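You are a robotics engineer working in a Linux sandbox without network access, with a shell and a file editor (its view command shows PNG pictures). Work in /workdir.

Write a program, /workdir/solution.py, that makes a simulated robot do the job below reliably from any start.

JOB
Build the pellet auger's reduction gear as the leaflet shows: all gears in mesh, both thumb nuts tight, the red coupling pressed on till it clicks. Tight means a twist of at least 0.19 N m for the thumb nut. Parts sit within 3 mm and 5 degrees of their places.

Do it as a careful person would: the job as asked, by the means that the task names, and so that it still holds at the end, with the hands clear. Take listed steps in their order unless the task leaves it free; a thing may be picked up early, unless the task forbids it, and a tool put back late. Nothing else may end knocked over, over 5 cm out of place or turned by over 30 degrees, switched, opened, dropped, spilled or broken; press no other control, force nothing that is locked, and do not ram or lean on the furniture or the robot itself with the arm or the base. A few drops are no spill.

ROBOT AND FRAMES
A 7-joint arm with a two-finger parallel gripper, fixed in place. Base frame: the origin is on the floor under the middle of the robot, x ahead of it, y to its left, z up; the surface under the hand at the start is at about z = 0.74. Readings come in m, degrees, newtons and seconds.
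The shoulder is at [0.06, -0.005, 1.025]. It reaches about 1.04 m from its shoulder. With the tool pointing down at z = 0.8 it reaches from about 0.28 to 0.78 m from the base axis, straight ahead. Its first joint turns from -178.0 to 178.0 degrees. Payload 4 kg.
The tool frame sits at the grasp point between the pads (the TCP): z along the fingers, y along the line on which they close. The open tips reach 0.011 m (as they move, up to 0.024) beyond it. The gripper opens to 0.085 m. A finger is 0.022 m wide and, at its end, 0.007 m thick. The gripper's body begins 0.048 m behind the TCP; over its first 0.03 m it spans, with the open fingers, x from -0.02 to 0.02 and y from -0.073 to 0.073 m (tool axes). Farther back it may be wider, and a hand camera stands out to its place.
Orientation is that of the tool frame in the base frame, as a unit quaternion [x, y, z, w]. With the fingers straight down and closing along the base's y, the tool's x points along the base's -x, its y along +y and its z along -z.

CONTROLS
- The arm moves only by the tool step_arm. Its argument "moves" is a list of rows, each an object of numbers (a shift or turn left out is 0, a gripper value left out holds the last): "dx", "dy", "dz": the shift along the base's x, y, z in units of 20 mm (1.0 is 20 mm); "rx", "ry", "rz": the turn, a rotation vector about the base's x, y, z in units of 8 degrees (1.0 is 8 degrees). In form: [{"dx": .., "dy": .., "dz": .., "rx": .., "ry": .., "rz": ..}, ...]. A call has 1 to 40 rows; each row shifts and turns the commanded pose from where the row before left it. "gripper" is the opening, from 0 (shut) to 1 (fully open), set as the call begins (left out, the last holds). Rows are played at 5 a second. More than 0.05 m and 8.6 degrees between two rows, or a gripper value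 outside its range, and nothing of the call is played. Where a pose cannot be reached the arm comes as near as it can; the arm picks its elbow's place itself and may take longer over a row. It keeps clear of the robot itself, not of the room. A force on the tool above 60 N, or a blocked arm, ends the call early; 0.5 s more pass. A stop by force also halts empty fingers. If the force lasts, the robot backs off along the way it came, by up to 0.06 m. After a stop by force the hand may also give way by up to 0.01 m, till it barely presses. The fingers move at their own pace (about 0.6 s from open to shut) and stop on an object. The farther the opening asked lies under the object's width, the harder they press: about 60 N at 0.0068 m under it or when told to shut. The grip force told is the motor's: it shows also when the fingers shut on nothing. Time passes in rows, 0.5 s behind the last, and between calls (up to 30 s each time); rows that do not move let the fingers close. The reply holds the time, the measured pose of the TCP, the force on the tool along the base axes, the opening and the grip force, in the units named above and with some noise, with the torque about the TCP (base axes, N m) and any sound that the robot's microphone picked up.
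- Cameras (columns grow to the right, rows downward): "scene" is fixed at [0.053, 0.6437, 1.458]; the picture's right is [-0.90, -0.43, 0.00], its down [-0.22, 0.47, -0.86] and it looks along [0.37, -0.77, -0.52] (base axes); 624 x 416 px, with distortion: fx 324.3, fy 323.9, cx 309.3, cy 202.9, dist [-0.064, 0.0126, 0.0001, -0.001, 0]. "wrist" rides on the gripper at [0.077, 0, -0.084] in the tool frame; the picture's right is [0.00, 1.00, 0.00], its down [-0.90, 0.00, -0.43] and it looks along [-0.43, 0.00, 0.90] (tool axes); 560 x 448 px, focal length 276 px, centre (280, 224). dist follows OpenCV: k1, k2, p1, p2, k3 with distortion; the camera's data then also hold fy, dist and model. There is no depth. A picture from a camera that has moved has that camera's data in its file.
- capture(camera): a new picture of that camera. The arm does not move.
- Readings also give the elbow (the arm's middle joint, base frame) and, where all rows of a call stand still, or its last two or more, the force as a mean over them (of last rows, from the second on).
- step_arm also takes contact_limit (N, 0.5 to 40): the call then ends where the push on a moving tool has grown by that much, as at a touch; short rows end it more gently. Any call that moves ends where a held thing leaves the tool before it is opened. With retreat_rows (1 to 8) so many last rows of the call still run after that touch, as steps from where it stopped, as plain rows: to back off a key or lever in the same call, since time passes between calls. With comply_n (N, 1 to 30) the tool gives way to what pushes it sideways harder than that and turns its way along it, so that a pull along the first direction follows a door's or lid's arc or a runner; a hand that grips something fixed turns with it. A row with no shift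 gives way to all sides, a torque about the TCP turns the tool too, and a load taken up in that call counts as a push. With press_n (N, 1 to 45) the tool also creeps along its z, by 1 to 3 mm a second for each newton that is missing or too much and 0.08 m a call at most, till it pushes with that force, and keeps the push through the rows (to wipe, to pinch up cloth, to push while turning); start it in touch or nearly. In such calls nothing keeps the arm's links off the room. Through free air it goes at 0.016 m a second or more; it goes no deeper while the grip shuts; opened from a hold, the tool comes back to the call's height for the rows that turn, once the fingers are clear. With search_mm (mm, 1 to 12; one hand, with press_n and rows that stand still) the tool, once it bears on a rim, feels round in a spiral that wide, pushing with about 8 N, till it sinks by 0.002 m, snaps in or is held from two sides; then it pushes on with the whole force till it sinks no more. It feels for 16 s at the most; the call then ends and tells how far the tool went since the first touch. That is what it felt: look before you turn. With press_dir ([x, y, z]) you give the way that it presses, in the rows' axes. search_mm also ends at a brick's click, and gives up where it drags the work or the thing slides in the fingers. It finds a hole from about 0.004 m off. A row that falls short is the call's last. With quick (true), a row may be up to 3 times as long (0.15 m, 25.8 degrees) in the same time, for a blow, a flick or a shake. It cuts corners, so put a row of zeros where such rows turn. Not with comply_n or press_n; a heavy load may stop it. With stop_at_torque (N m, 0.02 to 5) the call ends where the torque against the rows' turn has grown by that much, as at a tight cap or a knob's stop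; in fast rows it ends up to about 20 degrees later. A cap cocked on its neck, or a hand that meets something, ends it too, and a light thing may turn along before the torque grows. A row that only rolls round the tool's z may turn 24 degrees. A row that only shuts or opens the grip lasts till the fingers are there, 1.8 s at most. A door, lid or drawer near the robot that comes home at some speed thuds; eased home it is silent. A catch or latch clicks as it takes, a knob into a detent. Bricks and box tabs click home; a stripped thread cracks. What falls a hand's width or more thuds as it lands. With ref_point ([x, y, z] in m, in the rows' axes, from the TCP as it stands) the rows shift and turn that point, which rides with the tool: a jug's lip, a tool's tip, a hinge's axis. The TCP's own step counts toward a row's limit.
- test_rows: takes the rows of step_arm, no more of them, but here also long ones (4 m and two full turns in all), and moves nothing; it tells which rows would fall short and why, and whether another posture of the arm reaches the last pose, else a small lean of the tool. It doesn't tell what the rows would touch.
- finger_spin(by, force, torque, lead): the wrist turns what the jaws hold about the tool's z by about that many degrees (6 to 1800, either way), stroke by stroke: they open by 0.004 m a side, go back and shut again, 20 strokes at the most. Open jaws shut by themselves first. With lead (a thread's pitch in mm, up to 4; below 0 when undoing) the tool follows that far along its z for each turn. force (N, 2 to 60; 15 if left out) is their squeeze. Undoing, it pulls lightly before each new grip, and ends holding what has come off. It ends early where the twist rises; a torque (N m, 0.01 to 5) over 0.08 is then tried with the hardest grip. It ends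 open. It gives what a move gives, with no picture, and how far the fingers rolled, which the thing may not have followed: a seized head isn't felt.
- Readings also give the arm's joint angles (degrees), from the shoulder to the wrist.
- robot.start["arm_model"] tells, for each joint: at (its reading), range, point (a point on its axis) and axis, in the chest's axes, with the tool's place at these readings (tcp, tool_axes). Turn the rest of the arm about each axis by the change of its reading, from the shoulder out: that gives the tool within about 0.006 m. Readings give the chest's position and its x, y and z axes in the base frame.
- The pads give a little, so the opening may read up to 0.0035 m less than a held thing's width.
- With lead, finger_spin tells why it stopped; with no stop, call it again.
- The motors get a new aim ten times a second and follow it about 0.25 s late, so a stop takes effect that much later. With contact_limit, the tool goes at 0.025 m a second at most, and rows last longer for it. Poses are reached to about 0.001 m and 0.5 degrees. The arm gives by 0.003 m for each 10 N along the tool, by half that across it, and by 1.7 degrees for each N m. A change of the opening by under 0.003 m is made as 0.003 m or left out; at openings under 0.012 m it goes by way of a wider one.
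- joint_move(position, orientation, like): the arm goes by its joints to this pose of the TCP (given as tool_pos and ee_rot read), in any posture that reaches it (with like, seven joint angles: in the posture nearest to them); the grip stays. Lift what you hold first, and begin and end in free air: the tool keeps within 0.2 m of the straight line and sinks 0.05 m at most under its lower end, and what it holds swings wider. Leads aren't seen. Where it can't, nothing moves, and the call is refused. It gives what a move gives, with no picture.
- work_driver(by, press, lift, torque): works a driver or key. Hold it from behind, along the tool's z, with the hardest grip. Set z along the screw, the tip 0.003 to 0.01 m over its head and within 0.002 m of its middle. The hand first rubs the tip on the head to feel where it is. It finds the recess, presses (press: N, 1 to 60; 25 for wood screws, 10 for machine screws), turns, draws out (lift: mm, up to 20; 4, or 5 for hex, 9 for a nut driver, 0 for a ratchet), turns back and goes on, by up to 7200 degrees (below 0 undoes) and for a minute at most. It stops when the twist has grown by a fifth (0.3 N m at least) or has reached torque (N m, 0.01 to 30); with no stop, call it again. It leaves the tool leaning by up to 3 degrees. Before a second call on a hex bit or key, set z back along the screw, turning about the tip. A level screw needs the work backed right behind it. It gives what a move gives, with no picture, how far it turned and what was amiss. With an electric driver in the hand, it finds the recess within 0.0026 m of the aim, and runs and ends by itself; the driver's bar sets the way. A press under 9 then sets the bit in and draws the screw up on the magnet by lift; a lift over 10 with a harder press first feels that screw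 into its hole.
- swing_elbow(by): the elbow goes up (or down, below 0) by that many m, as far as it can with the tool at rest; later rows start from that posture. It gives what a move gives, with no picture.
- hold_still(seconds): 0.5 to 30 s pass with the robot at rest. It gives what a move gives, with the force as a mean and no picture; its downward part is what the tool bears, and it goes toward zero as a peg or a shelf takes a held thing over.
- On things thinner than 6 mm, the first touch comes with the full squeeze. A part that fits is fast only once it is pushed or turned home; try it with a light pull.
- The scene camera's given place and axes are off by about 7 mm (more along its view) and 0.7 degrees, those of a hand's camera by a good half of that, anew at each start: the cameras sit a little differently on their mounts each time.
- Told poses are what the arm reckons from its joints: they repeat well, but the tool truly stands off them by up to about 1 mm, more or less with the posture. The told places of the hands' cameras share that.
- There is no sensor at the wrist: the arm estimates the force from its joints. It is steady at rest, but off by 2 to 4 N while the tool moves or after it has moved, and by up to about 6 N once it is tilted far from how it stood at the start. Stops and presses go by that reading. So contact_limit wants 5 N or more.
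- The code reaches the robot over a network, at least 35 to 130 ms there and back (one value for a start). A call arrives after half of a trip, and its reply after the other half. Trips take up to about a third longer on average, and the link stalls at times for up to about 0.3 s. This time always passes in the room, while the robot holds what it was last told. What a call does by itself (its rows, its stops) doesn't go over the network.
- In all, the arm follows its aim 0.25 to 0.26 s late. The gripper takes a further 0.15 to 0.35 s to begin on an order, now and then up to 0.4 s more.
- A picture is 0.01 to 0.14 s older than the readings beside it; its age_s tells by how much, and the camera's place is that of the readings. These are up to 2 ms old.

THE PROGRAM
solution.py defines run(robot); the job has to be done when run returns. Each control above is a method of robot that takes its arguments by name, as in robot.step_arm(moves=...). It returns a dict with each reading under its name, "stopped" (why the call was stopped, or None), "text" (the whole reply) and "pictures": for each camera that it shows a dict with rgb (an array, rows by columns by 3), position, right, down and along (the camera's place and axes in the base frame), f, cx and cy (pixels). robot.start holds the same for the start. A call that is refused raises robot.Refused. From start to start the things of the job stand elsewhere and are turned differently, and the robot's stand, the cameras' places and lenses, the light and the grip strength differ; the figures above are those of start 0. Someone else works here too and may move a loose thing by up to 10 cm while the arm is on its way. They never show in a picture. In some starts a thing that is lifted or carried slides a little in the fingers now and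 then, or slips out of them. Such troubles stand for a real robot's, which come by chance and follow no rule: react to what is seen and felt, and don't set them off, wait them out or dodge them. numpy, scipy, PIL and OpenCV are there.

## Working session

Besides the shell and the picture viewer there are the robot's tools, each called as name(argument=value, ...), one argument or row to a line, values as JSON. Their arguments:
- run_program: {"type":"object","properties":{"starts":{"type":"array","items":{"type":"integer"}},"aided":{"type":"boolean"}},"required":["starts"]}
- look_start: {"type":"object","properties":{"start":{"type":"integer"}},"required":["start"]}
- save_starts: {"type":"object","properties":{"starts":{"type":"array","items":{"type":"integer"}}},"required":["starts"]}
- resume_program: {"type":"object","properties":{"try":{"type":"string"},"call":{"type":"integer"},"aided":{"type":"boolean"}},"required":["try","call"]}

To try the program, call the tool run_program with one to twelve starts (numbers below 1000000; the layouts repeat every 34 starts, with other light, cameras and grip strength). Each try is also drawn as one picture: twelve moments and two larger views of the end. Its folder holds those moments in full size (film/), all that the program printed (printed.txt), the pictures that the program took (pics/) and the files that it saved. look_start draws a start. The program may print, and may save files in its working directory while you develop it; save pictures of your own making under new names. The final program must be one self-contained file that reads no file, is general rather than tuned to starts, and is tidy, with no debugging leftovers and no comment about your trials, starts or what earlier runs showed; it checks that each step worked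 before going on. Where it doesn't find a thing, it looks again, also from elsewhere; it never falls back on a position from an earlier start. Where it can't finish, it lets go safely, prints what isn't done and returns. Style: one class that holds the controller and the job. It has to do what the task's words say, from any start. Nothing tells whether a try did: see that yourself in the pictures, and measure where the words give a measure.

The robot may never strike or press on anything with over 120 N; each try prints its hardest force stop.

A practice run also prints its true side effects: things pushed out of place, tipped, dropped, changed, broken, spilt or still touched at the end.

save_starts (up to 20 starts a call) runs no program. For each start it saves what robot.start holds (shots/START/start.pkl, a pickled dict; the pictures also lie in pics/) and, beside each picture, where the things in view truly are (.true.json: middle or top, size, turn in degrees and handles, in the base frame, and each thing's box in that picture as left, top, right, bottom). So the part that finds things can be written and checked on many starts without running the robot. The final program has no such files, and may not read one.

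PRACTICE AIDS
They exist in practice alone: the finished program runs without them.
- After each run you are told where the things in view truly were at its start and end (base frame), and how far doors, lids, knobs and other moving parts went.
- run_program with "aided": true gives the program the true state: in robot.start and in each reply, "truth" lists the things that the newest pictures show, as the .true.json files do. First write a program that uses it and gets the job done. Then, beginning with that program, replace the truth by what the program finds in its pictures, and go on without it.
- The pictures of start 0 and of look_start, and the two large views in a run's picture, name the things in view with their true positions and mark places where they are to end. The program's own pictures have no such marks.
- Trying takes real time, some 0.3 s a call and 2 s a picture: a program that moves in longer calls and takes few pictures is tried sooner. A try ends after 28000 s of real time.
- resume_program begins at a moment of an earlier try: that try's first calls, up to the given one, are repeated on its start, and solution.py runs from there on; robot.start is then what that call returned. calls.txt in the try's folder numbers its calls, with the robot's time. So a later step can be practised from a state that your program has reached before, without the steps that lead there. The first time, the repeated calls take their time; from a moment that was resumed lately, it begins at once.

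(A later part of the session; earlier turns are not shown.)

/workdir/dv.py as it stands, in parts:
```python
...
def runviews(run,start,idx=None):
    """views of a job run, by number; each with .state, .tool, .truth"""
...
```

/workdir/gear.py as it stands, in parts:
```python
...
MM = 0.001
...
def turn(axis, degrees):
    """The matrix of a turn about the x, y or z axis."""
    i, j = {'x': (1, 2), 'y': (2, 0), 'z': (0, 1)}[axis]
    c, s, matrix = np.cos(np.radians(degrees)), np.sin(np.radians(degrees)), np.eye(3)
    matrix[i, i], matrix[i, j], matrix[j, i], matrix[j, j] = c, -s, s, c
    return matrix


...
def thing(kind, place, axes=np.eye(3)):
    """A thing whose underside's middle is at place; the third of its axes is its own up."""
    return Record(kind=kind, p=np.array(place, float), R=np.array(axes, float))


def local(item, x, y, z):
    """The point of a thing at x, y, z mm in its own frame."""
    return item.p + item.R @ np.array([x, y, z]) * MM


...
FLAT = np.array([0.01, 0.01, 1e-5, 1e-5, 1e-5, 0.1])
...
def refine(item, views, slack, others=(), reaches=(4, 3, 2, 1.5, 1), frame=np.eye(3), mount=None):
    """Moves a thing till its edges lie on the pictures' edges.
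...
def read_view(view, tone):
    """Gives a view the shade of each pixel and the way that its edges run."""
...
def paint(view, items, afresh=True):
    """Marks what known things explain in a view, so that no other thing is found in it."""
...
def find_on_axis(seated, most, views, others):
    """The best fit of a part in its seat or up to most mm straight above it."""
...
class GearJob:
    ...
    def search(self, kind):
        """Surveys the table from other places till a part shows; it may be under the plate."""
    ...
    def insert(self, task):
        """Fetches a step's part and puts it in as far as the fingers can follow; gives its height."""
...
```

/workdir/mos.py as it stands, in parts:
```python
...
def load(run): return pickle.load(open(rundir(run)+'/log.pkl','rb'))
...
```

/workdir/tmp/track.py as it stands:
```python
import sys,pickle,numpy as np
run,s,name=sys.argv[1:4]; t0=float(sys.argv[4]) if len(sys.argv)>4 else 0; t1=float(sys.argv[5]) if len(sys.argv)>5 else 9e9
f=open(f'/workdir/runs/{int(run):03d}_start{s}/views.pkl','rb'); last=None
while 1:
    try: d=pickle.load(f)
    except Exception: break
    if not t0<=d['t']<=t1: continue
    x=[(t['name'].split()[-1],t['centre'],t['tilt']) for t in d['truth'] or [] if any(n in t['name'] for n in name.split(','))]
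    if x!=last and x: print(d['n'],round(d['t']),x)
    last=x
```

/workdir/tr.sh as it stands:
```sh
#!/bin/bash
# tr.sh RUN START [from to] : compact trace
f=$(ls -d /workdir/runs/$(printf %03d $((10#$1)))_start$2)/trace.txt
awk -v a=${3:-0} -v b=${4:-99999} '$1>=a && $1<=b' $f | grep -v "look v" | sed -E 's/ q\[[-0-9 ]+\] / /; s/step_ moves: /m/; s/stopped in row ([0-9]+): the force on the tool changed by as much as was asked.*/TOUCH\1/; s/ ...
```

```bash
cd /workdir && W=190 ./tr.sh 29 79 470 545; python3 tmp/track.py 29 79 'double,short' 470 545 | cut -c1-250
```

```text
 472.2   .311 m8, g: .8 p[.6073 .1494 .8164] e[.4 .4 -.2] .4 F[-.3 .8 .8] w.0684 
 473.0   .313 m1 p[.6059 .1491 .812] e[-.6 .2 -.6] .4 F[-.8 1.4 .9] w.0684 
 474.8   .314 m6, cl: 8 p[.6066 .1486 .786] e[.1 -.3 -.6] .6 F[-.1 1.3 .4] w.0684 
 475.8   .315 m2 p[.6064 .1493 .787] e[-.1 .4 .4] .4 F[.1 1.5 .4] w.0684 
 477.4   .316 m1, g: .0 p[.6068 .1495 .7875] F[-.3 .3 1.5] w.0576 
 479.1   .318 m5 p[.6069 .1487 .8069] e[.4 -.5 -0.] .0 L31.9 F[.4 1.2 -.2] w.0576 
 480.3   .319 m3 p[.6065 .1489 .8323] e[-.2 -.1 .4] .0 L57.3 F[-.2 1.6 -.6] w.0576 
 480.3   fit_held v107 -> <held double gear [-0. 0. 35.] a-.0 m.64>
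 480.3  line_up 
 482.5   .321 m17 p[.5294 .2397 .8656] e[134.5 -89.6 5.6] 53.8 L90.6 F[-1.4 1.6 .5] w.0027 stopped in row 7: the held thing left the tool; the commanded pose is now the measured one
 482.5   !! the double gear slipped from the fingers
 482.5 attempt <double gear -19.2 16> 1
 482.5  free_hand 
 483.6   .322 m3 p[.5294 .2397 .8656] F[-1.1 1.7 .7] w.0 
 484.8   .323 m1, g: .09 p[.5294 .2397 .8656] F[-1.1 1.7 .7] w.008 
 486.0   .324 m3 p[.5293 .24 .9061] e[-.1 .3 .5] .0 F[-.7 .6 .9] w.008 
 486.0  free_hand -> True
 486.0  search_near [.5294 .2396 .8456]
 488.3   .325 m9, g: 1 p[.5086 .3647 .96] e[-.8 .2 0.] .4 F[-1. 1.9 .8] w.0853 
 490.8   .327 m9, g: 1 p[.4487 .2423 .9601] e[-.1 -.4 .1] .1 F[-.2 1.1 1.1] w.0853 
 493.2   .329 m9, g: 1 p[.5837 .2224 .9595] e[.3 -.2 -.5] .1 F[.2 1.3 0.] w.0853 
 495.7   .331 m9, g: 1 p[.5223 .1013 .9596] e[-.5 .5 -.4] .1 F[.3 1.2 .2] w.0853 
 495.7   check_base [v108,v109,v110,v111] -> True <base [.4081 .3167 .74] t0 y-45.5 m.64>
 495.7   find_parts [double gear] -> [<double gear [.5577 .2149 .7528] t1 m.53 q1.62>]
 495.7  loose [<double gear [.0606 .4002 .7413] t0 m.47 q1.59>,<bearing [.6128 -.1288 .7403] t0 m.66 q2.32>,<bearing [.8242 .0523 .7414] t0 m.58 q2.23>,<coupling [.0579 .5952 .741] t0 m.50 q
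 495.7  inspect <double gear [.5577 .2149 .7528] t1 m.53 q1.62>
 498.9   .333 m8, g: 1 p[.5633 .1521 .8809] e[-.4 .1 -.4] .4 F[1.6 1.6 .7] w.0853 
 501.3   .335 m9, g: 1 p[.5155 .2617 .8812] e[.3 -.1 -.1] .5 F[.2 1. .6] w.0853 
 501.3   find_parts [double gear] -> [<double gear [.5578 .2147 .7535] t0 m.55 q1.73>]
 501.3   study <double gear [.5578 .2147 .7535] t0 m.55 q1.73>
 501.3   study -> <double gear [.5578 .2147 .752] t0 m.55 q1.73>
 501.3  inspect -> <double gear [.5578 .2147 .752] t0 m.55 q1.73>
 501.3  plan  -> <plan c.10 skew0 tilt0 held[0. 0. 34.6] w58 lift.0 q[85. -0. 48. 6.] goal[.3946 .3304 .756] gt0 q[100. -0. 39. -61.]>
 501.3  pick <double gear [.5578 .2147 .752] t0 m.55 q1.73>
 504.6   .337 m8, g: .8 p[.5573 .2139 .816] e[-.5 -.8 -.6] .2 F[-.3 1.4 .8] w.068 
 505.4   .339 m1 p[.5575 .2143 .8125] e[.5 -0. -.1] .2 F[-.4 1. 1.] w.068 
 507.2   .340 m6, cl: 8 p[.5574 .2145 .7865] e[.4 .2 -.1] .3 F[-.1 1. 2.] w.068 
 508.1   .341 m2 p[.5574 .2147 .7868] e[.4 .4 .2] .3 F[-.1 1.1 1.8] w.068 
 509.8   .342 m1, g: .0 p[.5575 .2145 .7871] F[0. 1. 1.9] w.0576 
 511.5   .344 m5 p[.5571 .2144 .8067] e[-.1 -.1 -.1] .1 L31.9 F[-.5 1.8 .5] w.0576 
 512.6   .345 m3 p[.5571 .2145 .8321] e[-.1 .1 .3] .0 L57.3 F[-.2 2.4 -.4] w.0576 
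 512.6   fit_held v116 -> <held double gear [-.6 0. 34.8] a-.0 m.88>
 512.6  line_up 
 515.9   .347 m13 p[.3951 .3309 .8593] e[-.1 .6 -.5] .3 L84.5 F[0. .4 1.4] w.0576 
 515.9   fit_held v117 -> <held double gear [-.6 0. 34.8] a-.0 m.44>
 515.9   check_base [v117] -> True <base [.4077 .3158 .74] t0 y-45.6 m.54>
 517.4   .349 m4 p[.3948 .329 .8452] e[0. -.4 .4] .6 L70.4 F[-.5 .8 .5] w.0576 
 517.4   fit_held v118 -> <held double gear [-.6 0. 34.8] a-.0 m.60>
 517.4   check_base [v118] -> True <base [.4077 .3156 .74] t0 y-45.6 m.57>
 518.7   .351 m3 p[.395 .3287 .8406] e[.2 -.5 -.2] .4 L65.8 F[.1 1.4 .8] w.0576 
 518.7  lower 
 523.5   .352 m21, cl: 6 p[.3951 .3293 .7912] e[.3 .3 1.8] .1 L16.4 F[1.1 1.8 2.6] w.0576 
 523.5  lower -> True
 524.6  .353 m1, g: .77 p[.3949 .3291 .7897] F[.9 1.6 2.3] w.066 
 524.6  bring_home 16.42
 524.6   seen_height 
 526.4    .354 m6 p[.3945 .3293 .8261] e[-.4 .2 .5] .0 F[.2 1.4 1.] w.066 
 527.2    .355 m1, g: .78 p[.3945 .3293 .8261] F[.3 1.5 .9] w.066 
 527.2    check_base [v119] -> True <base [.4078 .3157 .74] t0 y-45.7 m.56>
 527.2    find_on_axis [v119] -> <double gear [.3944 .3297 .7565] t0 m.53 q1.14>
 527.2   seen_height -> 16.53
 527.2  bring_home -> True
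 527.2 attempt <short spacer -19.2 43> 0
 527.2  inspect <short spacer [.8123 .2834 .7418] t0 m.52 q2.08>
 531.0   .357 m15, g: 1 p[.7214 .3124 .8504] e[-.1 -.5 .7] .4 F[.6 1.3 1.3] w.0853 
 533.3   .359 m8, g: 1 p[.7646 .2006 .8504] e[.1 -.2 .7] .1 F[.9 .9 .9] w.0853 
 533.3   find_parts [short spacer] -> [<short spacer [.8119 .2827 .7402] t0 m.58 q2.17>]
 533.3   study <short spacer [.8119 .2827 .7402] t0 m.58 q2.17>
 533.3   study -> <short spacer [.8119 .2827 .74] t0 m.58 q2.17>
 533.3  inspect -> <short spacer [.8119 .2827 .74] t0 m.58 q2.17>
 533.3  plan  -> <plan c2.12 skew20 tilt20 held[-4.2 0. 28.] w15 lift.0 q[38. 3. 51. -8.] goal[.3944 .3295 .783] gt0 q[81. -13. 67. 150.]>
 533.3  pick <short spacer [.8119 .2827 .74] t0 m.58 q2.17>
 536.6   .361 m8, g: .29 p[.8067 .2812 .7978] e[.2 -0. .1] .2 F[.2 1.5 1.6] w.0244 
 537.4   .363 m1 p[.8053 .2798 .7932] e[-.5 -.8 -.5] .2 F[.4 1.6 2.] w.0244 
 539.2   .364 m6, cl: 8 p[.8055 .281 .7676] e[-.3 .4 -.1] .3 F[.9 2.1 1.2] w.0244 
 540.1   .365 m2 p[.8056 .2807 .7686] e[-.2 .1 .9] .5 F[.8 1.8 1.5] w.0244 
 541.3   .366 m1, g: .0 p[.8056 .2807 .7685] F[.7 1.7 1.5] w.0 
 541.3   !! the fingers did not close on the short spacer
 541.3 attempt <short spacer -19.2 43> 1
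 541.3  free_hand 
 542.8   .367 m1, g: .09 p[.8056 .2807 .7685] F[.7 1.7 1.5] w.008 
 543.9   .368 m3 p[.8054 .2803 .8078] e[-.3 -.4 -.5] .0 F[1. 1.7 .4] w.008 
 543.9  free_hand -> True
 543.9  search_near [.8122 .2825 .7497]
105 472 [('gear', [0.061, 0.399, 0.753], 0), ('spacer', [0.421, 0.302, 0.762], 0), ('gear', [0.607, 0.148, 0.765], 0), ('spacer', [0.812, 0.283, 0.746], 0)]
106 477 [('gear', [0.061, 0.399, 0.753], 0), ('spacer', [0.421, 0.302, 0.762], 0), ('gear', [0.607, 0.149, 0.766], 1), ('spacer', [0.812, 0.283, 0.746], 0)]
107 480 [('gear', [0.061, 0.399, 0.753], 0), ('spacer', [0.421, 0.302, 0.762], 0), ('gear', [0.607, 0.149, 0.81], 1), ('spacer', [0.812, 0.283, 0.746], 0)]
108 488 [('gear', [0.061, 0.399, 0.753], 0), ('spacer', [0.421, 0.302, 0.762], 0), ('gear', [0.557, 0.214, 0.765], 0), ('spacer', [0.812, 0.283, 0.746], 0)]
115 510 [('gear', [0.061, 0.399, 0.753], 0), ('spacer', [0.421, 0.302, 0.762], 0), ('gear', [0.557, 0.214, 0.766], 0), ('spacer', [0.812, 0.283, 0.746], 0)]
116 513 [('gear', [0.061, 0.399, 0.753], 0), ('spacer', [0.421, 0.302, 0.762], 0), ('gear', [0.556, 0.214, 0.811], 0), ('spacer', [0.812, 0.283, 0.746], 0)]
117 516 [('gear', [0.061, 0.399, 0.753], 0), ('spacer', [0.421, 0.302, 0.762], 0), ('gear', [0.394, 0.331, 0.838], 0), ('spacer', [0.812, 0.283, 0.746], 0)]
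118 517 [('gear', [0.061, 0.399, 0.753], 0), ('spacer', [0.421, 0.302, 0.762], 0), ('gear', [0.394, 0.329, 0.823], 1), ('spacer', [0.812, 0.283, 0.746], 0)]
119 527 [('gear', [0.061, 0.399, 0.753], 0), ('spacer', [0.421, 0.302, 0.762], 0), ('gear', [0.394, 0.329, 0.77], 0), ('spacer', [0.812, 0.283, 0.746], 0)]
122 537 [('gear', [0.061, 0.399, 0.753], 0), ('spacer', [0.421, 0.302, 0.762], 0), ('gear', [0.394, 0.329, 0.77], 0), ('spacer', [0.806, 0.28, 0.747], 1)]
```

```bash
cd /workdir && cat > tmp/q1.py <<'E'
import glob,re,collections,numpy as np
D=collections.defaultdict(list)
for f in sorted(glob.glob('/workdir/runs/02[569]_start*/trace.txt')):
    task=None
    for l in open(f):
        m=re.search(r'attempt <([a-z ]+) (\S+) (\S+)> (\d+)',l)
        if m: task=m.groups()
        m=re.search(r'find_on_axis \[([^]]*)\] -> <([a-z ]+) \[([^]]*)\].* m(\S+) q(\S+?)>',l)
        if m: D[task[0],task[2],m.group(1).count('v')].append((float(m.group(5)),float(m.group(4)),float(m.group(3).split()[2])*1e3-740-float(task[2]),f.split('/')[3][1:].replace('_start',':')+'@'+l.split()[0]))
for k in sorted(D):
    v=sorted(D[k]); q=np.array([x[0] for x in v]); z=np.array([x[2] for x in v])
    print(k,len(v),'q',np.percentile(q,[0,10,50,90]).round(2),'m50 %.2f'%np.median([x[1] for x in v]),'dz',np.percentile(z,[0,10,50,90,100]).round(1),' '.join('%s(q%.2f z%.0f)'%(x[3],x[0],x[2]) for x in v[:3] if k[2]==2))
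E
python3 tmp/q1.py; echo; for f in runs/02[569]_start*/trace.txt; do awk '/attempt <nut/{n=1} /attempt <coup/{n=0} n&&/bring_home [0-9]/{printf "%s ",$3}' $f; done; echo; python3 - <<'E'
import pickle,numpy as np,collections
R=pickle.load(open('/workdir/tmp/he.pkl','rb')); D=collections.defaultdict(list); np.set_printoptions(precision=1,suppress=True)
for r in R:
    if r[2]==1: D[r[3],abs(r[4])<1].append(r[10])
for k in sorted(D): v=np.array(D[k]); print(k,len(v),'mean',v.mean(0),'sd',v.std(0),'max',abs(v).max(0))
E
```

```text
('bearing', '11', 1) 1 q [-0.04 -0.04 -0.04 -0.04] m50 0.21 dz [-0.2 -0.2 -0.2 -0.2 -0.2] 
('bearing', '11', 2) 1 q [-0.3 -0.3 -0.3 -0.3] m50 0.35 dz [-0.7 -0.7 -0.7 -0.7 -0.7] 26:73@258.4(q-0.30 z-1)
('coupling', '72.5', 1) 1 q [-0.44 -0.44 -0.44 -0.44] m50 0.40 dz [-0.7 -0.7 -0.7 -0.7 -0.7] 
('coupling', '72.5', 2) 1 q [-0.54 -0.54 -0.54 -0.54] m50 0.39 dz [-0.2 -0.2 -0.2 -0.2 -0.2] 29:41@1456.1(q-0.54 z-0)
('double gear', '16', 1) 24 q [0.89 1.09 1.34 1.48] m50 0.59 dz [-0.7 -0.4  0.3  1.8  2. ] 
('double gear', '16', 2) 4 q [0.9  0.99 1.24 1.47] m50 0.62 dz [0.5 0.5 0.7 1.1 1.3] 29:92@427.8(q0.90 z1) 29:68@463.4(q1.21 z1) 26:55@455.3(q1.27 z0)
('double gear', '29', 1) 24 q [0.83 1.01 1.15 1.3 ] m50 0.56 dz [-0.7 -0.2  0.2  1.5  1.8] 
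('double gear', '29', 2) 2 q [0.61 0.66 0.88 1.09] m50 0.62 dz [0.8 0.9 1.3 1.6 1.7] 29:92@501.2(q0.61 z1) 26:50@708.7(q1.14 z2)
('long spacer', '16', 1) 53 q [1.33 1.43 1.69 1.94] m50 0.62 dz [-0.9 -0.4  0.3  1.3  4.5] 
('long spacer', '16', 2) 4 q [1.41 1.44 1.57 1.76] m50 0.56 dz [0.6 0.7 1.2 1.7 1.8] 29:89@583.8(q1.41 z1) 29:70@548.8(q1.51 z1) 29:78@657.8(q1.63 z2)
('nut', '67', 1) 50 q [-0.85  1.34  1.66  1.85] m50 0.58 dz [-0.9 -0.2  0.4  2.   6.3] 
('nut', '67', 2) 11 q [-0.84 -0.81  1.1   1.48] m50 0.50 dz [-0.7 -0.2  0.1  3.1  5.1] 29:78@2119.3(q-0.84 z-0) 29:101@1013.9(q-0.81 z0) 29:89@1145.8(q-0.70 z0)
('pin', '6', 1) 51 q [0.95 1.04 1.24 1.43] m50 0.58 dz [0.  0.3 0.6 1.9 2. ] 
('pin', '6', 2) 8 q [1.03 1.11 1.23 1.3 ] m50 0.64 dz [0.1 0.4 1.7 1.9 1.9] 29:89@195.4(q1.03 z0) 29:84@205.5(q1.15 z2) 26:54@236.4(q1.21 z0)
('pinion', '11.5', 1) 25 q [-0.21  1.14  1.38  1.51] m50 0.51 dz [-1.2 -0.3 -0.1  0.3  0.7] 
('pinion', '11.5', 2) 2 q [-0.13 -0.13 -0.11 -0.09] m50 0.29 dz [0. 0. 0. 0. 0.] 26:36@795.2(q-0.13 z0) 26:36@804.3(q-0.09 z0)
('plate', '57', 1) 30 q [0.47 1.11 1.32 1.45] m50 0.66 dz [-0.6 -0.3  0.6  2.3 14.5] 
('plate', '57', 2) 5 q [0.37 0.78 1.41 1.44] m50 0.70 dz [-0.1  1.   2.6  3.3  3.7] 26:50@881.2(q0.37 z-0) 29:78@875.5(q1.39 z3) 29:78@771.0(q1.41 z3)
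('short spacer', '16', 1) 25 q [0.66 0.93 1.33 1.58] m50 0.58 dz [-0.4 -0.3 -0.1  0.5  4.9] 
('short spacer', '16', 2) 3 q [0.69 0.82 1.33 1.33] m50 0.54 dz [-1.2 -0.8  0.7  1.7  1.9] 29:78@378.9(q0.69 z-1) 26:71@663.4(q1.33 z1) 26:76@398.5(q1.33 z2)
('short spacer', '43', 1) 26 q [-0.18  0.82  1.24  1.4 ] m50 0.56 dz [-0.6 -0.5  0.3  1.3  9.3] 
('short spacer', '43', 2) 5 q [-0.21 -0.21  0.85  1.24] m50 0.60 dz [-0.6 -0.6  0.2  0.4  0.4] 26:67@797.6(q-0.21 z-0) 26:67@806.5(q-0.20 z-1) 26:76@536.9(q0.85 z0)
('wheel', '10.5', 1) 24 q [1.2  1.58 1.67 1.78] m50 0.66 dz [-0.8 -0.5  0.1  1.7  1.9] 
('wheel', '10.5', 2) 2 q [1.63 1.65 1.71 1.77] m50 0.65 dz [0.7 0.7 0.8 0.9 0.9] 26:55@414.8(q1.63 z1) 29:89@445.9(q1.79 z1)

75.06 74.98 75.09 75.13 75.93 76.16 74.68 76.44 75.48 77.37 72.1 75.06 74.05 66.42 74.79 74.35 73.67 77.36 70.09 73.82 75.53 75.34 75.28 74.41 74.14 74.51 72.57 74.52 74.29 74.31 76.71 75.52 74.12 74.5 76.88 74.4 74.09 76.81 74.4 73.7 74.4 74.43 74.32 74.51 76.89 74.8 74.71 74.71 77.31 
('bearing', np.False_) 31 mean [0.4 0.  0.9] sd [0.7 0.7 0.8] max [2.1 1.9 3.1]
('bearing', np.True_) 96 mean [0.2 0.  0.1] sd [0.8 0.6 0.6] max [2.3 1.3 2.3]
('coupling', np.False_) 2 mean [ 0.4 -0.1 -0.1] sd [0.5 0.3 0.5] max [0.9 0.4 0.6]
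('coupling', np.True_) 6 mean [0.7 0.3 0.3] sd [0.7 0.6 0.3] max [1.6 1.  0.8]
('double gear', np.False_) 7 mean [ 0.1 -0.1  1.1] sd [0.8 0.2 1.1] max [1.6 0.5 2.9]
('double gear', np.True_) 45 mean [0.2 0.  0.1] sd [0.6 0.6 0.5] max [1.4 1.6 1.5]
('long spacer', np.False_) 12 mean [0.4 0.1 0.4] sd [1.  0.6 1.3] max [1.8 1.5 3.1]
('long spacer', np.True_) 43 mean [0.3 0.  0.4] sd [0.7 0.6 0.8] max [1.9 1.6 2. ]
('nut', np.False_) 2 mean [ 0.2 -0.7  0.4] sd [0.6 0.8 0.8] max [0.7 1.5 1.2]
('nut', np.True_) 29 mean [ 0.3  0.2 -0.1] sd [0.8 0.7 0.8] max [1.6 1.7 1.6]
('pin', np.True_) 48 mean [ 0.9  0.  -0.2] sd [0.7 0.6 0.5] max [1.9 1.6 1.6]
('pinion', np.False_) 6 mean [0.7 0.2 1. ] sd [0.9 0.8 0.6] max [2.1 1.1 1.8]
('pinion', np.True_) 22 mean [ 0.6 -0.   0.7] sd [0.8 0.5 0.9] max [2.5 1.2 3. ]
('plate', np.False_) 7 mean [0.1 0.  1. ] sd [0.7 0.4 0.9] max [1.1 0.7 2.2]
('plate', np.True_) 23 mean [ 0.3 -0.2  0.8] sd [0.6 0.6 0.5] max [1.7 1.3 1.7]
('short spacer', np.False_) 10 mean [-0.4  0.   1. ] sd [1.6 0.7 1.5] max [4.7 1.3 4.3]
('short spacer', np.True_) 42 mean [ 0.5 -0.   0.1] sd [0.6 0.6 0.8] max [1.7 1.4 1.9]
('wheel', np.False_) 7 mean [0.3 0.2 1.1] sd [0.5 0.8 0.8] max [0.9 1.4 2.4]
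('wheel', np.True_) 18 mean [ 0.3 -0.1  0.8] sd [0.6 0.5 0.6] max [1.3 1.  2.3]
```

```bash
cd /workdir && cat > tmp/q2.py <<'E'
import sys,glob,re; sys.path.insert(0,'/workdir')
from dv import *
for f in sorted(glob.glob('/workdir/runs/02[569]_start*/trace.txt')):
    task=None
    for l in open(f):
        m=re.search(r'attempt <([a-z ]+) (\S+) (\S+)> (\d+)',l)
        if m: task=m.groups()
        m=re.search(r'find_on_axis \[v(\d+),v(\d+)\] -> <(pin) ',l)
        if m:
            run,s=f.split('/')[3].split('_start'); V=runviews(int(run),int(s),[int(m.group(1)),int(m.group(2))]); vs=[read_view(v,v.state['tone']) for v in V.values()]; st=vs[0].state
            base=refine(thing('base',st['base'].p,st['base'].R),vs,FLAT*[.3,.3,1,1,1,.3],reaches=(6,4,3,2,1.5,1))
            for v in vs: paint(v,[base])
            out=[]
            for d,az in [(0,0)]+[(d,az) for d in (4.5,7) for az in range(0,360,60)]:
                seat=thing('pin',local(base,float(task[1]),0,6)+turn('z',az)@[d*MM,0,-.010*bool(d)],base.R)
                r=find_on_axis(seat,12,vs,[base]); out.append('%.2f/%.0f'%(r.quality,(r.p[2]-seat.p[2])*1e3))
            print(run,s,' '.join(out))
E
OMP_NUM_THREADS=1 python3 tmp/q2.py
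```

```text
026 54 1.25/2 -0.22/0 -0.43/-0 0.59/0 -0.29/0 -0.52/-0 0.58/0 -0.42/-0 -0.50/0 -0.07/10 -0.49/0 -0.39/0 -0.17/0
026 54 1.21/0 -0.17/-0 -0.38/-0 0.65/-0 -0.24/-0 -0.37/-0 0.58/0 -0.35/-0 -0.41/-0 0.04/-0 -0.44/0 -0.39/0 0.01/10
026 73 1.26/2 -0.12/-0 -0.54/0 -0.38/-0 0.48/0 -0.23/0 0.23/-0 -0.07/10 -0.56/-0 -0.40/-0 0.27/-0 -0.41/-0 -0.17/0
029 105 1.28/2 0.06/3 -0.28/0 -0.13/7 0.66/-0 -0.14/-0 0.18/0 -0.09/-0 -0.45/8 -0.36/-0 0.31/-0 -0.23/0 -0.11/-0
029 41 1.33/2 -0.08/-0 -0.36/0 -0.22/-0 0.62/0 0.04/0 0.01/0 -0.09/-1 -0.38/10 -0.34/0 0.37/-0 -0.15/-0 -0.18/8
029 84 1.16/2 -0.00/5 -0.33/0 -0.38/-0 0.46/2 -0.27/-0 0.23/0 -0.22/-0 -0.58/-0 -0.47/0 0.27/-0 -0.27/-0 0.12/-0
029 84 1.22/2 -0.01/5 -0.33/10 -0.36/8 0.51/0 -0.19/0 0.11/0 -0.17/10 -0.51/0 -0.44/0 0.32/-0 -0.34/-0 -0.04/-0
029 89 1.04/1 -0.10/-0 -0.36/0 -0.18/5 0.54/-0 0.12/3 0.01/-0 -0.06/-0 -0.44/-0 -0.37/0 0.22/0 -0.22/-0 -0.14/0
```

```bash
cd /workdir && for s in 107 68; do t=$(grep "passed its limit" runs/029_start$s/trace.txt | awk '{print $1}'); echo == $s $t; W=170 ./tr.sh 29 $s $(python3 -c "print($t-14, $t+14)"); done
```

```text
== 107 1457.6
1444.5    .770 m1, g: .0 p[.4276 .4252 .8721] F[.9 0. .2] w.0 
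1445.5    .771 m2 p[.4264 .4257 .8719] e[-.9 .1 -.2] .4 F[1.3 .3 -.6] w.0 
1447.5    .772 m7, cl: 6 p[.4272 .4262 .8654] e[.2 .6 8.7] .0 F[1.4 -.8 -.3] w.0 TOUCH6
1447.5    push .8567 38
1448.6     .773 m2 p[.427 .4261 .8653] F[1. -.7 3.6] w.0 
1449.6     .774 m2 p[.4273 .4264 .8653] F[-.4 -1.8 7.2] w.0 
1450.6     .775 m2 p[.4272 .4263 .8653] F[-.3 -2. 10.2] w.0 
1451.6     .776 m2 p[.4274 .4262 .8653] F[-1.7 -2.1 14.5] w.0 
1452.7     .777 m2 p[.4274 .4264 .8653] F[-1.7 -3.7 17.5] w.0 
1453.7     .778 m2 p[.4272 .4265 .865] F[-1.5 -3.7 21.6] w.0 
1454.7     .779 m2 p[.4271 .4262 .8648] F[-2.4 -3.4 24.7] w.0 
1455.7     .780 m2 p[.4272 .4262 .8645] F[-3.2 -4.3 28.1] w.0 
1456.7     .781 m2 p[.4271 .4264 .8641] F[-3.7 -4.9 30.6] w.0 
1457.6     .782 m2 p[.4269 .4264 .8603] F[.8 -.4 -.1] w.0 heard: snap | stops so far: 1, the hardest at 60 N | stopped in row 2: the force on the tool passed its limit at
1457.6    push -> .8603
1457.6   press_home -> 72.09
1457.6  bring_home -> True
1457.6 free_hand 
1459.2  .783 m1, g: .09 p[.4272 .4266 .8606] F[1. -.5 1.2] w.008 stops so far: 1, the hardest at 60 N
1460.4  .784 m3 p[.4272 .4263 .8996] e[.2 -.2 -.8] .1 F[.5 -.2 .5] w.008 stops so far: 1, the hardest at 60 N
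1460.4 free_hand -> True
1463.0 .785 m10 p[.3515 .3379 1.0245] e[-.2 .3 -.5] .3 F[1.2 -.5 -.2] w.008 stops so far: 1, the hardest at 60 N
== 68 1485.0
1471.4    .797 m3 p[.483 -.1681 .8716] e[-.1 -.1 -.5] .0 F[-.1 1.6 -.9] w.0323 
1472.6    .798 m1, g: .0 p[.483 -.1682 .8715] F[-.3 1.7 -.9] w.0 
1473.5    .799 m2 p[.483 -.1682 .8715] e[-.2 -0. -.6] .2 F[-.3 1.7 -.8] w.0 
1475.1    .800 m7, cl: 6 p[.4833 -.168 .8661] e[.2 .2 9.4] .0 F[-.7 .4 1.9] w.0 TOUCH5
1475.1    push .8567 38
1476.1     .801 m2 p[.4837 -.1681 .8662] F[-1.7 .8 7.2] w.0 
1477.1     .802 m2 p[.4837 -.1681 .8661] F[-1.9 .6 10.5] w.0 
1478.0     .803 m2 p[.4839 -.1681 .8662] F[-2.4 1.1 14.4] w.0 
1479.0     .804 m2 p[.4835 -.1684 .8662] F[-2.6 3. 19.9] w.0 
1480.0     .805 m2 p[.4837 -.1682 .8661] F[-3.5 2.8 23.5] w.0 
1480.9     .806 m2 p[.4838 -.1681 .8657] F[-4.9 3.1 28.6] w.0 
1481.9     .807 m2 p[.4838 -.1681 .8653] F[-4.8 3.2 32.1] w.0 
1482.9     .808 m2 p[.4836 -.1683 .8648] F[-3.3 3.3 35.8] w.0 
1483.9     .809 m2 p[.4835 -.168 .8649] F[-4.2 2.8 38.5] w.0 
1485.0     .810 m2 p[.4837 -.1684 .8612] F[.1 1. 1.4] w.0 heard: snap | stops so far: 1, the hardest at 60 N | stopped in row 2: the force on the tool passed its limit at
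1485.0    push -> .8612
1485.0   press_home -> 72.97
1485.0  bring_home -> True
1485.0 free_hand 
1486.3  .811 m1, g: .09 p[.4837 -.1683 .8616] F[-.1 1.3 2.1] w.008 stops so far: 1, the hardest at 60 N
1487.4  .812 m3 p[.4833 -.1685 .9007] e[-.4 -.1 -.6] .2 F[-1.1 0. -1.3] w.008 stops so far: 1, the hardest at 60 N
1487.4 free_hand -> True
1489.8 .813 m9 p[.4798 -.1673 1.0241] e[0. -.2 -.9] .3 F[-1. 1.9 1.] w.008 stops so far: 1, the hardest at 60 N
```

```bash
cd /workdir && ls && wc -l src/*.py && cat build.sh && cat ed.py
```

```text
__pycache__
ba.py
build.sh
collect.py
crops.py
dev.py
dv.py
e1.py
ed.py
exp.py
gear.py
geo.py
kin.py
lw.py
meas.py
mos.py
pics
pk.py
pl.py
pp.py
rect.py
runs
shots
show.sh
solution.py
src
start0
sv.py
t_board.py
t_cal.py
t_dbg.py
t_dims.py
t_find.py
t_fitparts.py
t_flank.py
t_gmm.py
t_gmm2.py
t_h0.py
t_hull.py
t_label.py
t_parts.py
t_pix.py
t_plan.py
t_side.py
t_teeth.py
t_teeth2.py
tf.sh
tmp
tr.sh
   530 src/find.py
   208 src/fit.py
   742 src/job.py
   257 src/plan.py
   326 src/shapes.py
    96 src/trace.py
  2159 total
#!/bin/bash
# build.sh [dev N | final]
cd /workdir; cat src/shapes.py src/fit.py src/find.py src/plan.py src/job.py > gear.py
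if [ "$1" = dev ]; then (echo "import os; os.environ['OMP_NUM_THREADS']=os.environ['OPENBLAS_NUM_THREADS']='1'"; cat gear.py src/trace.py $3; echo "DEV_STEPS=${2:-0}") > solution.py; fi
if [ "$1" = final ]; then cp gear.py solution.py; fi
class F:
    def __init__(s,p): s.p='/workdir/src/'+p; s.s=open(s.p).read()
    def rep(s,a,b):
        assert s.s.count(a)==1,(s.s.count(a),a); s.s=s.s.replace(a,b); return s
    def between(s,a,b,new):
        i=s.s.index(a); j=s.s.index(b,i); s.s=s.s[:i]+new+s.s[j:]; return s
    def save(s): open(s.p,'w').write(s.s)
```

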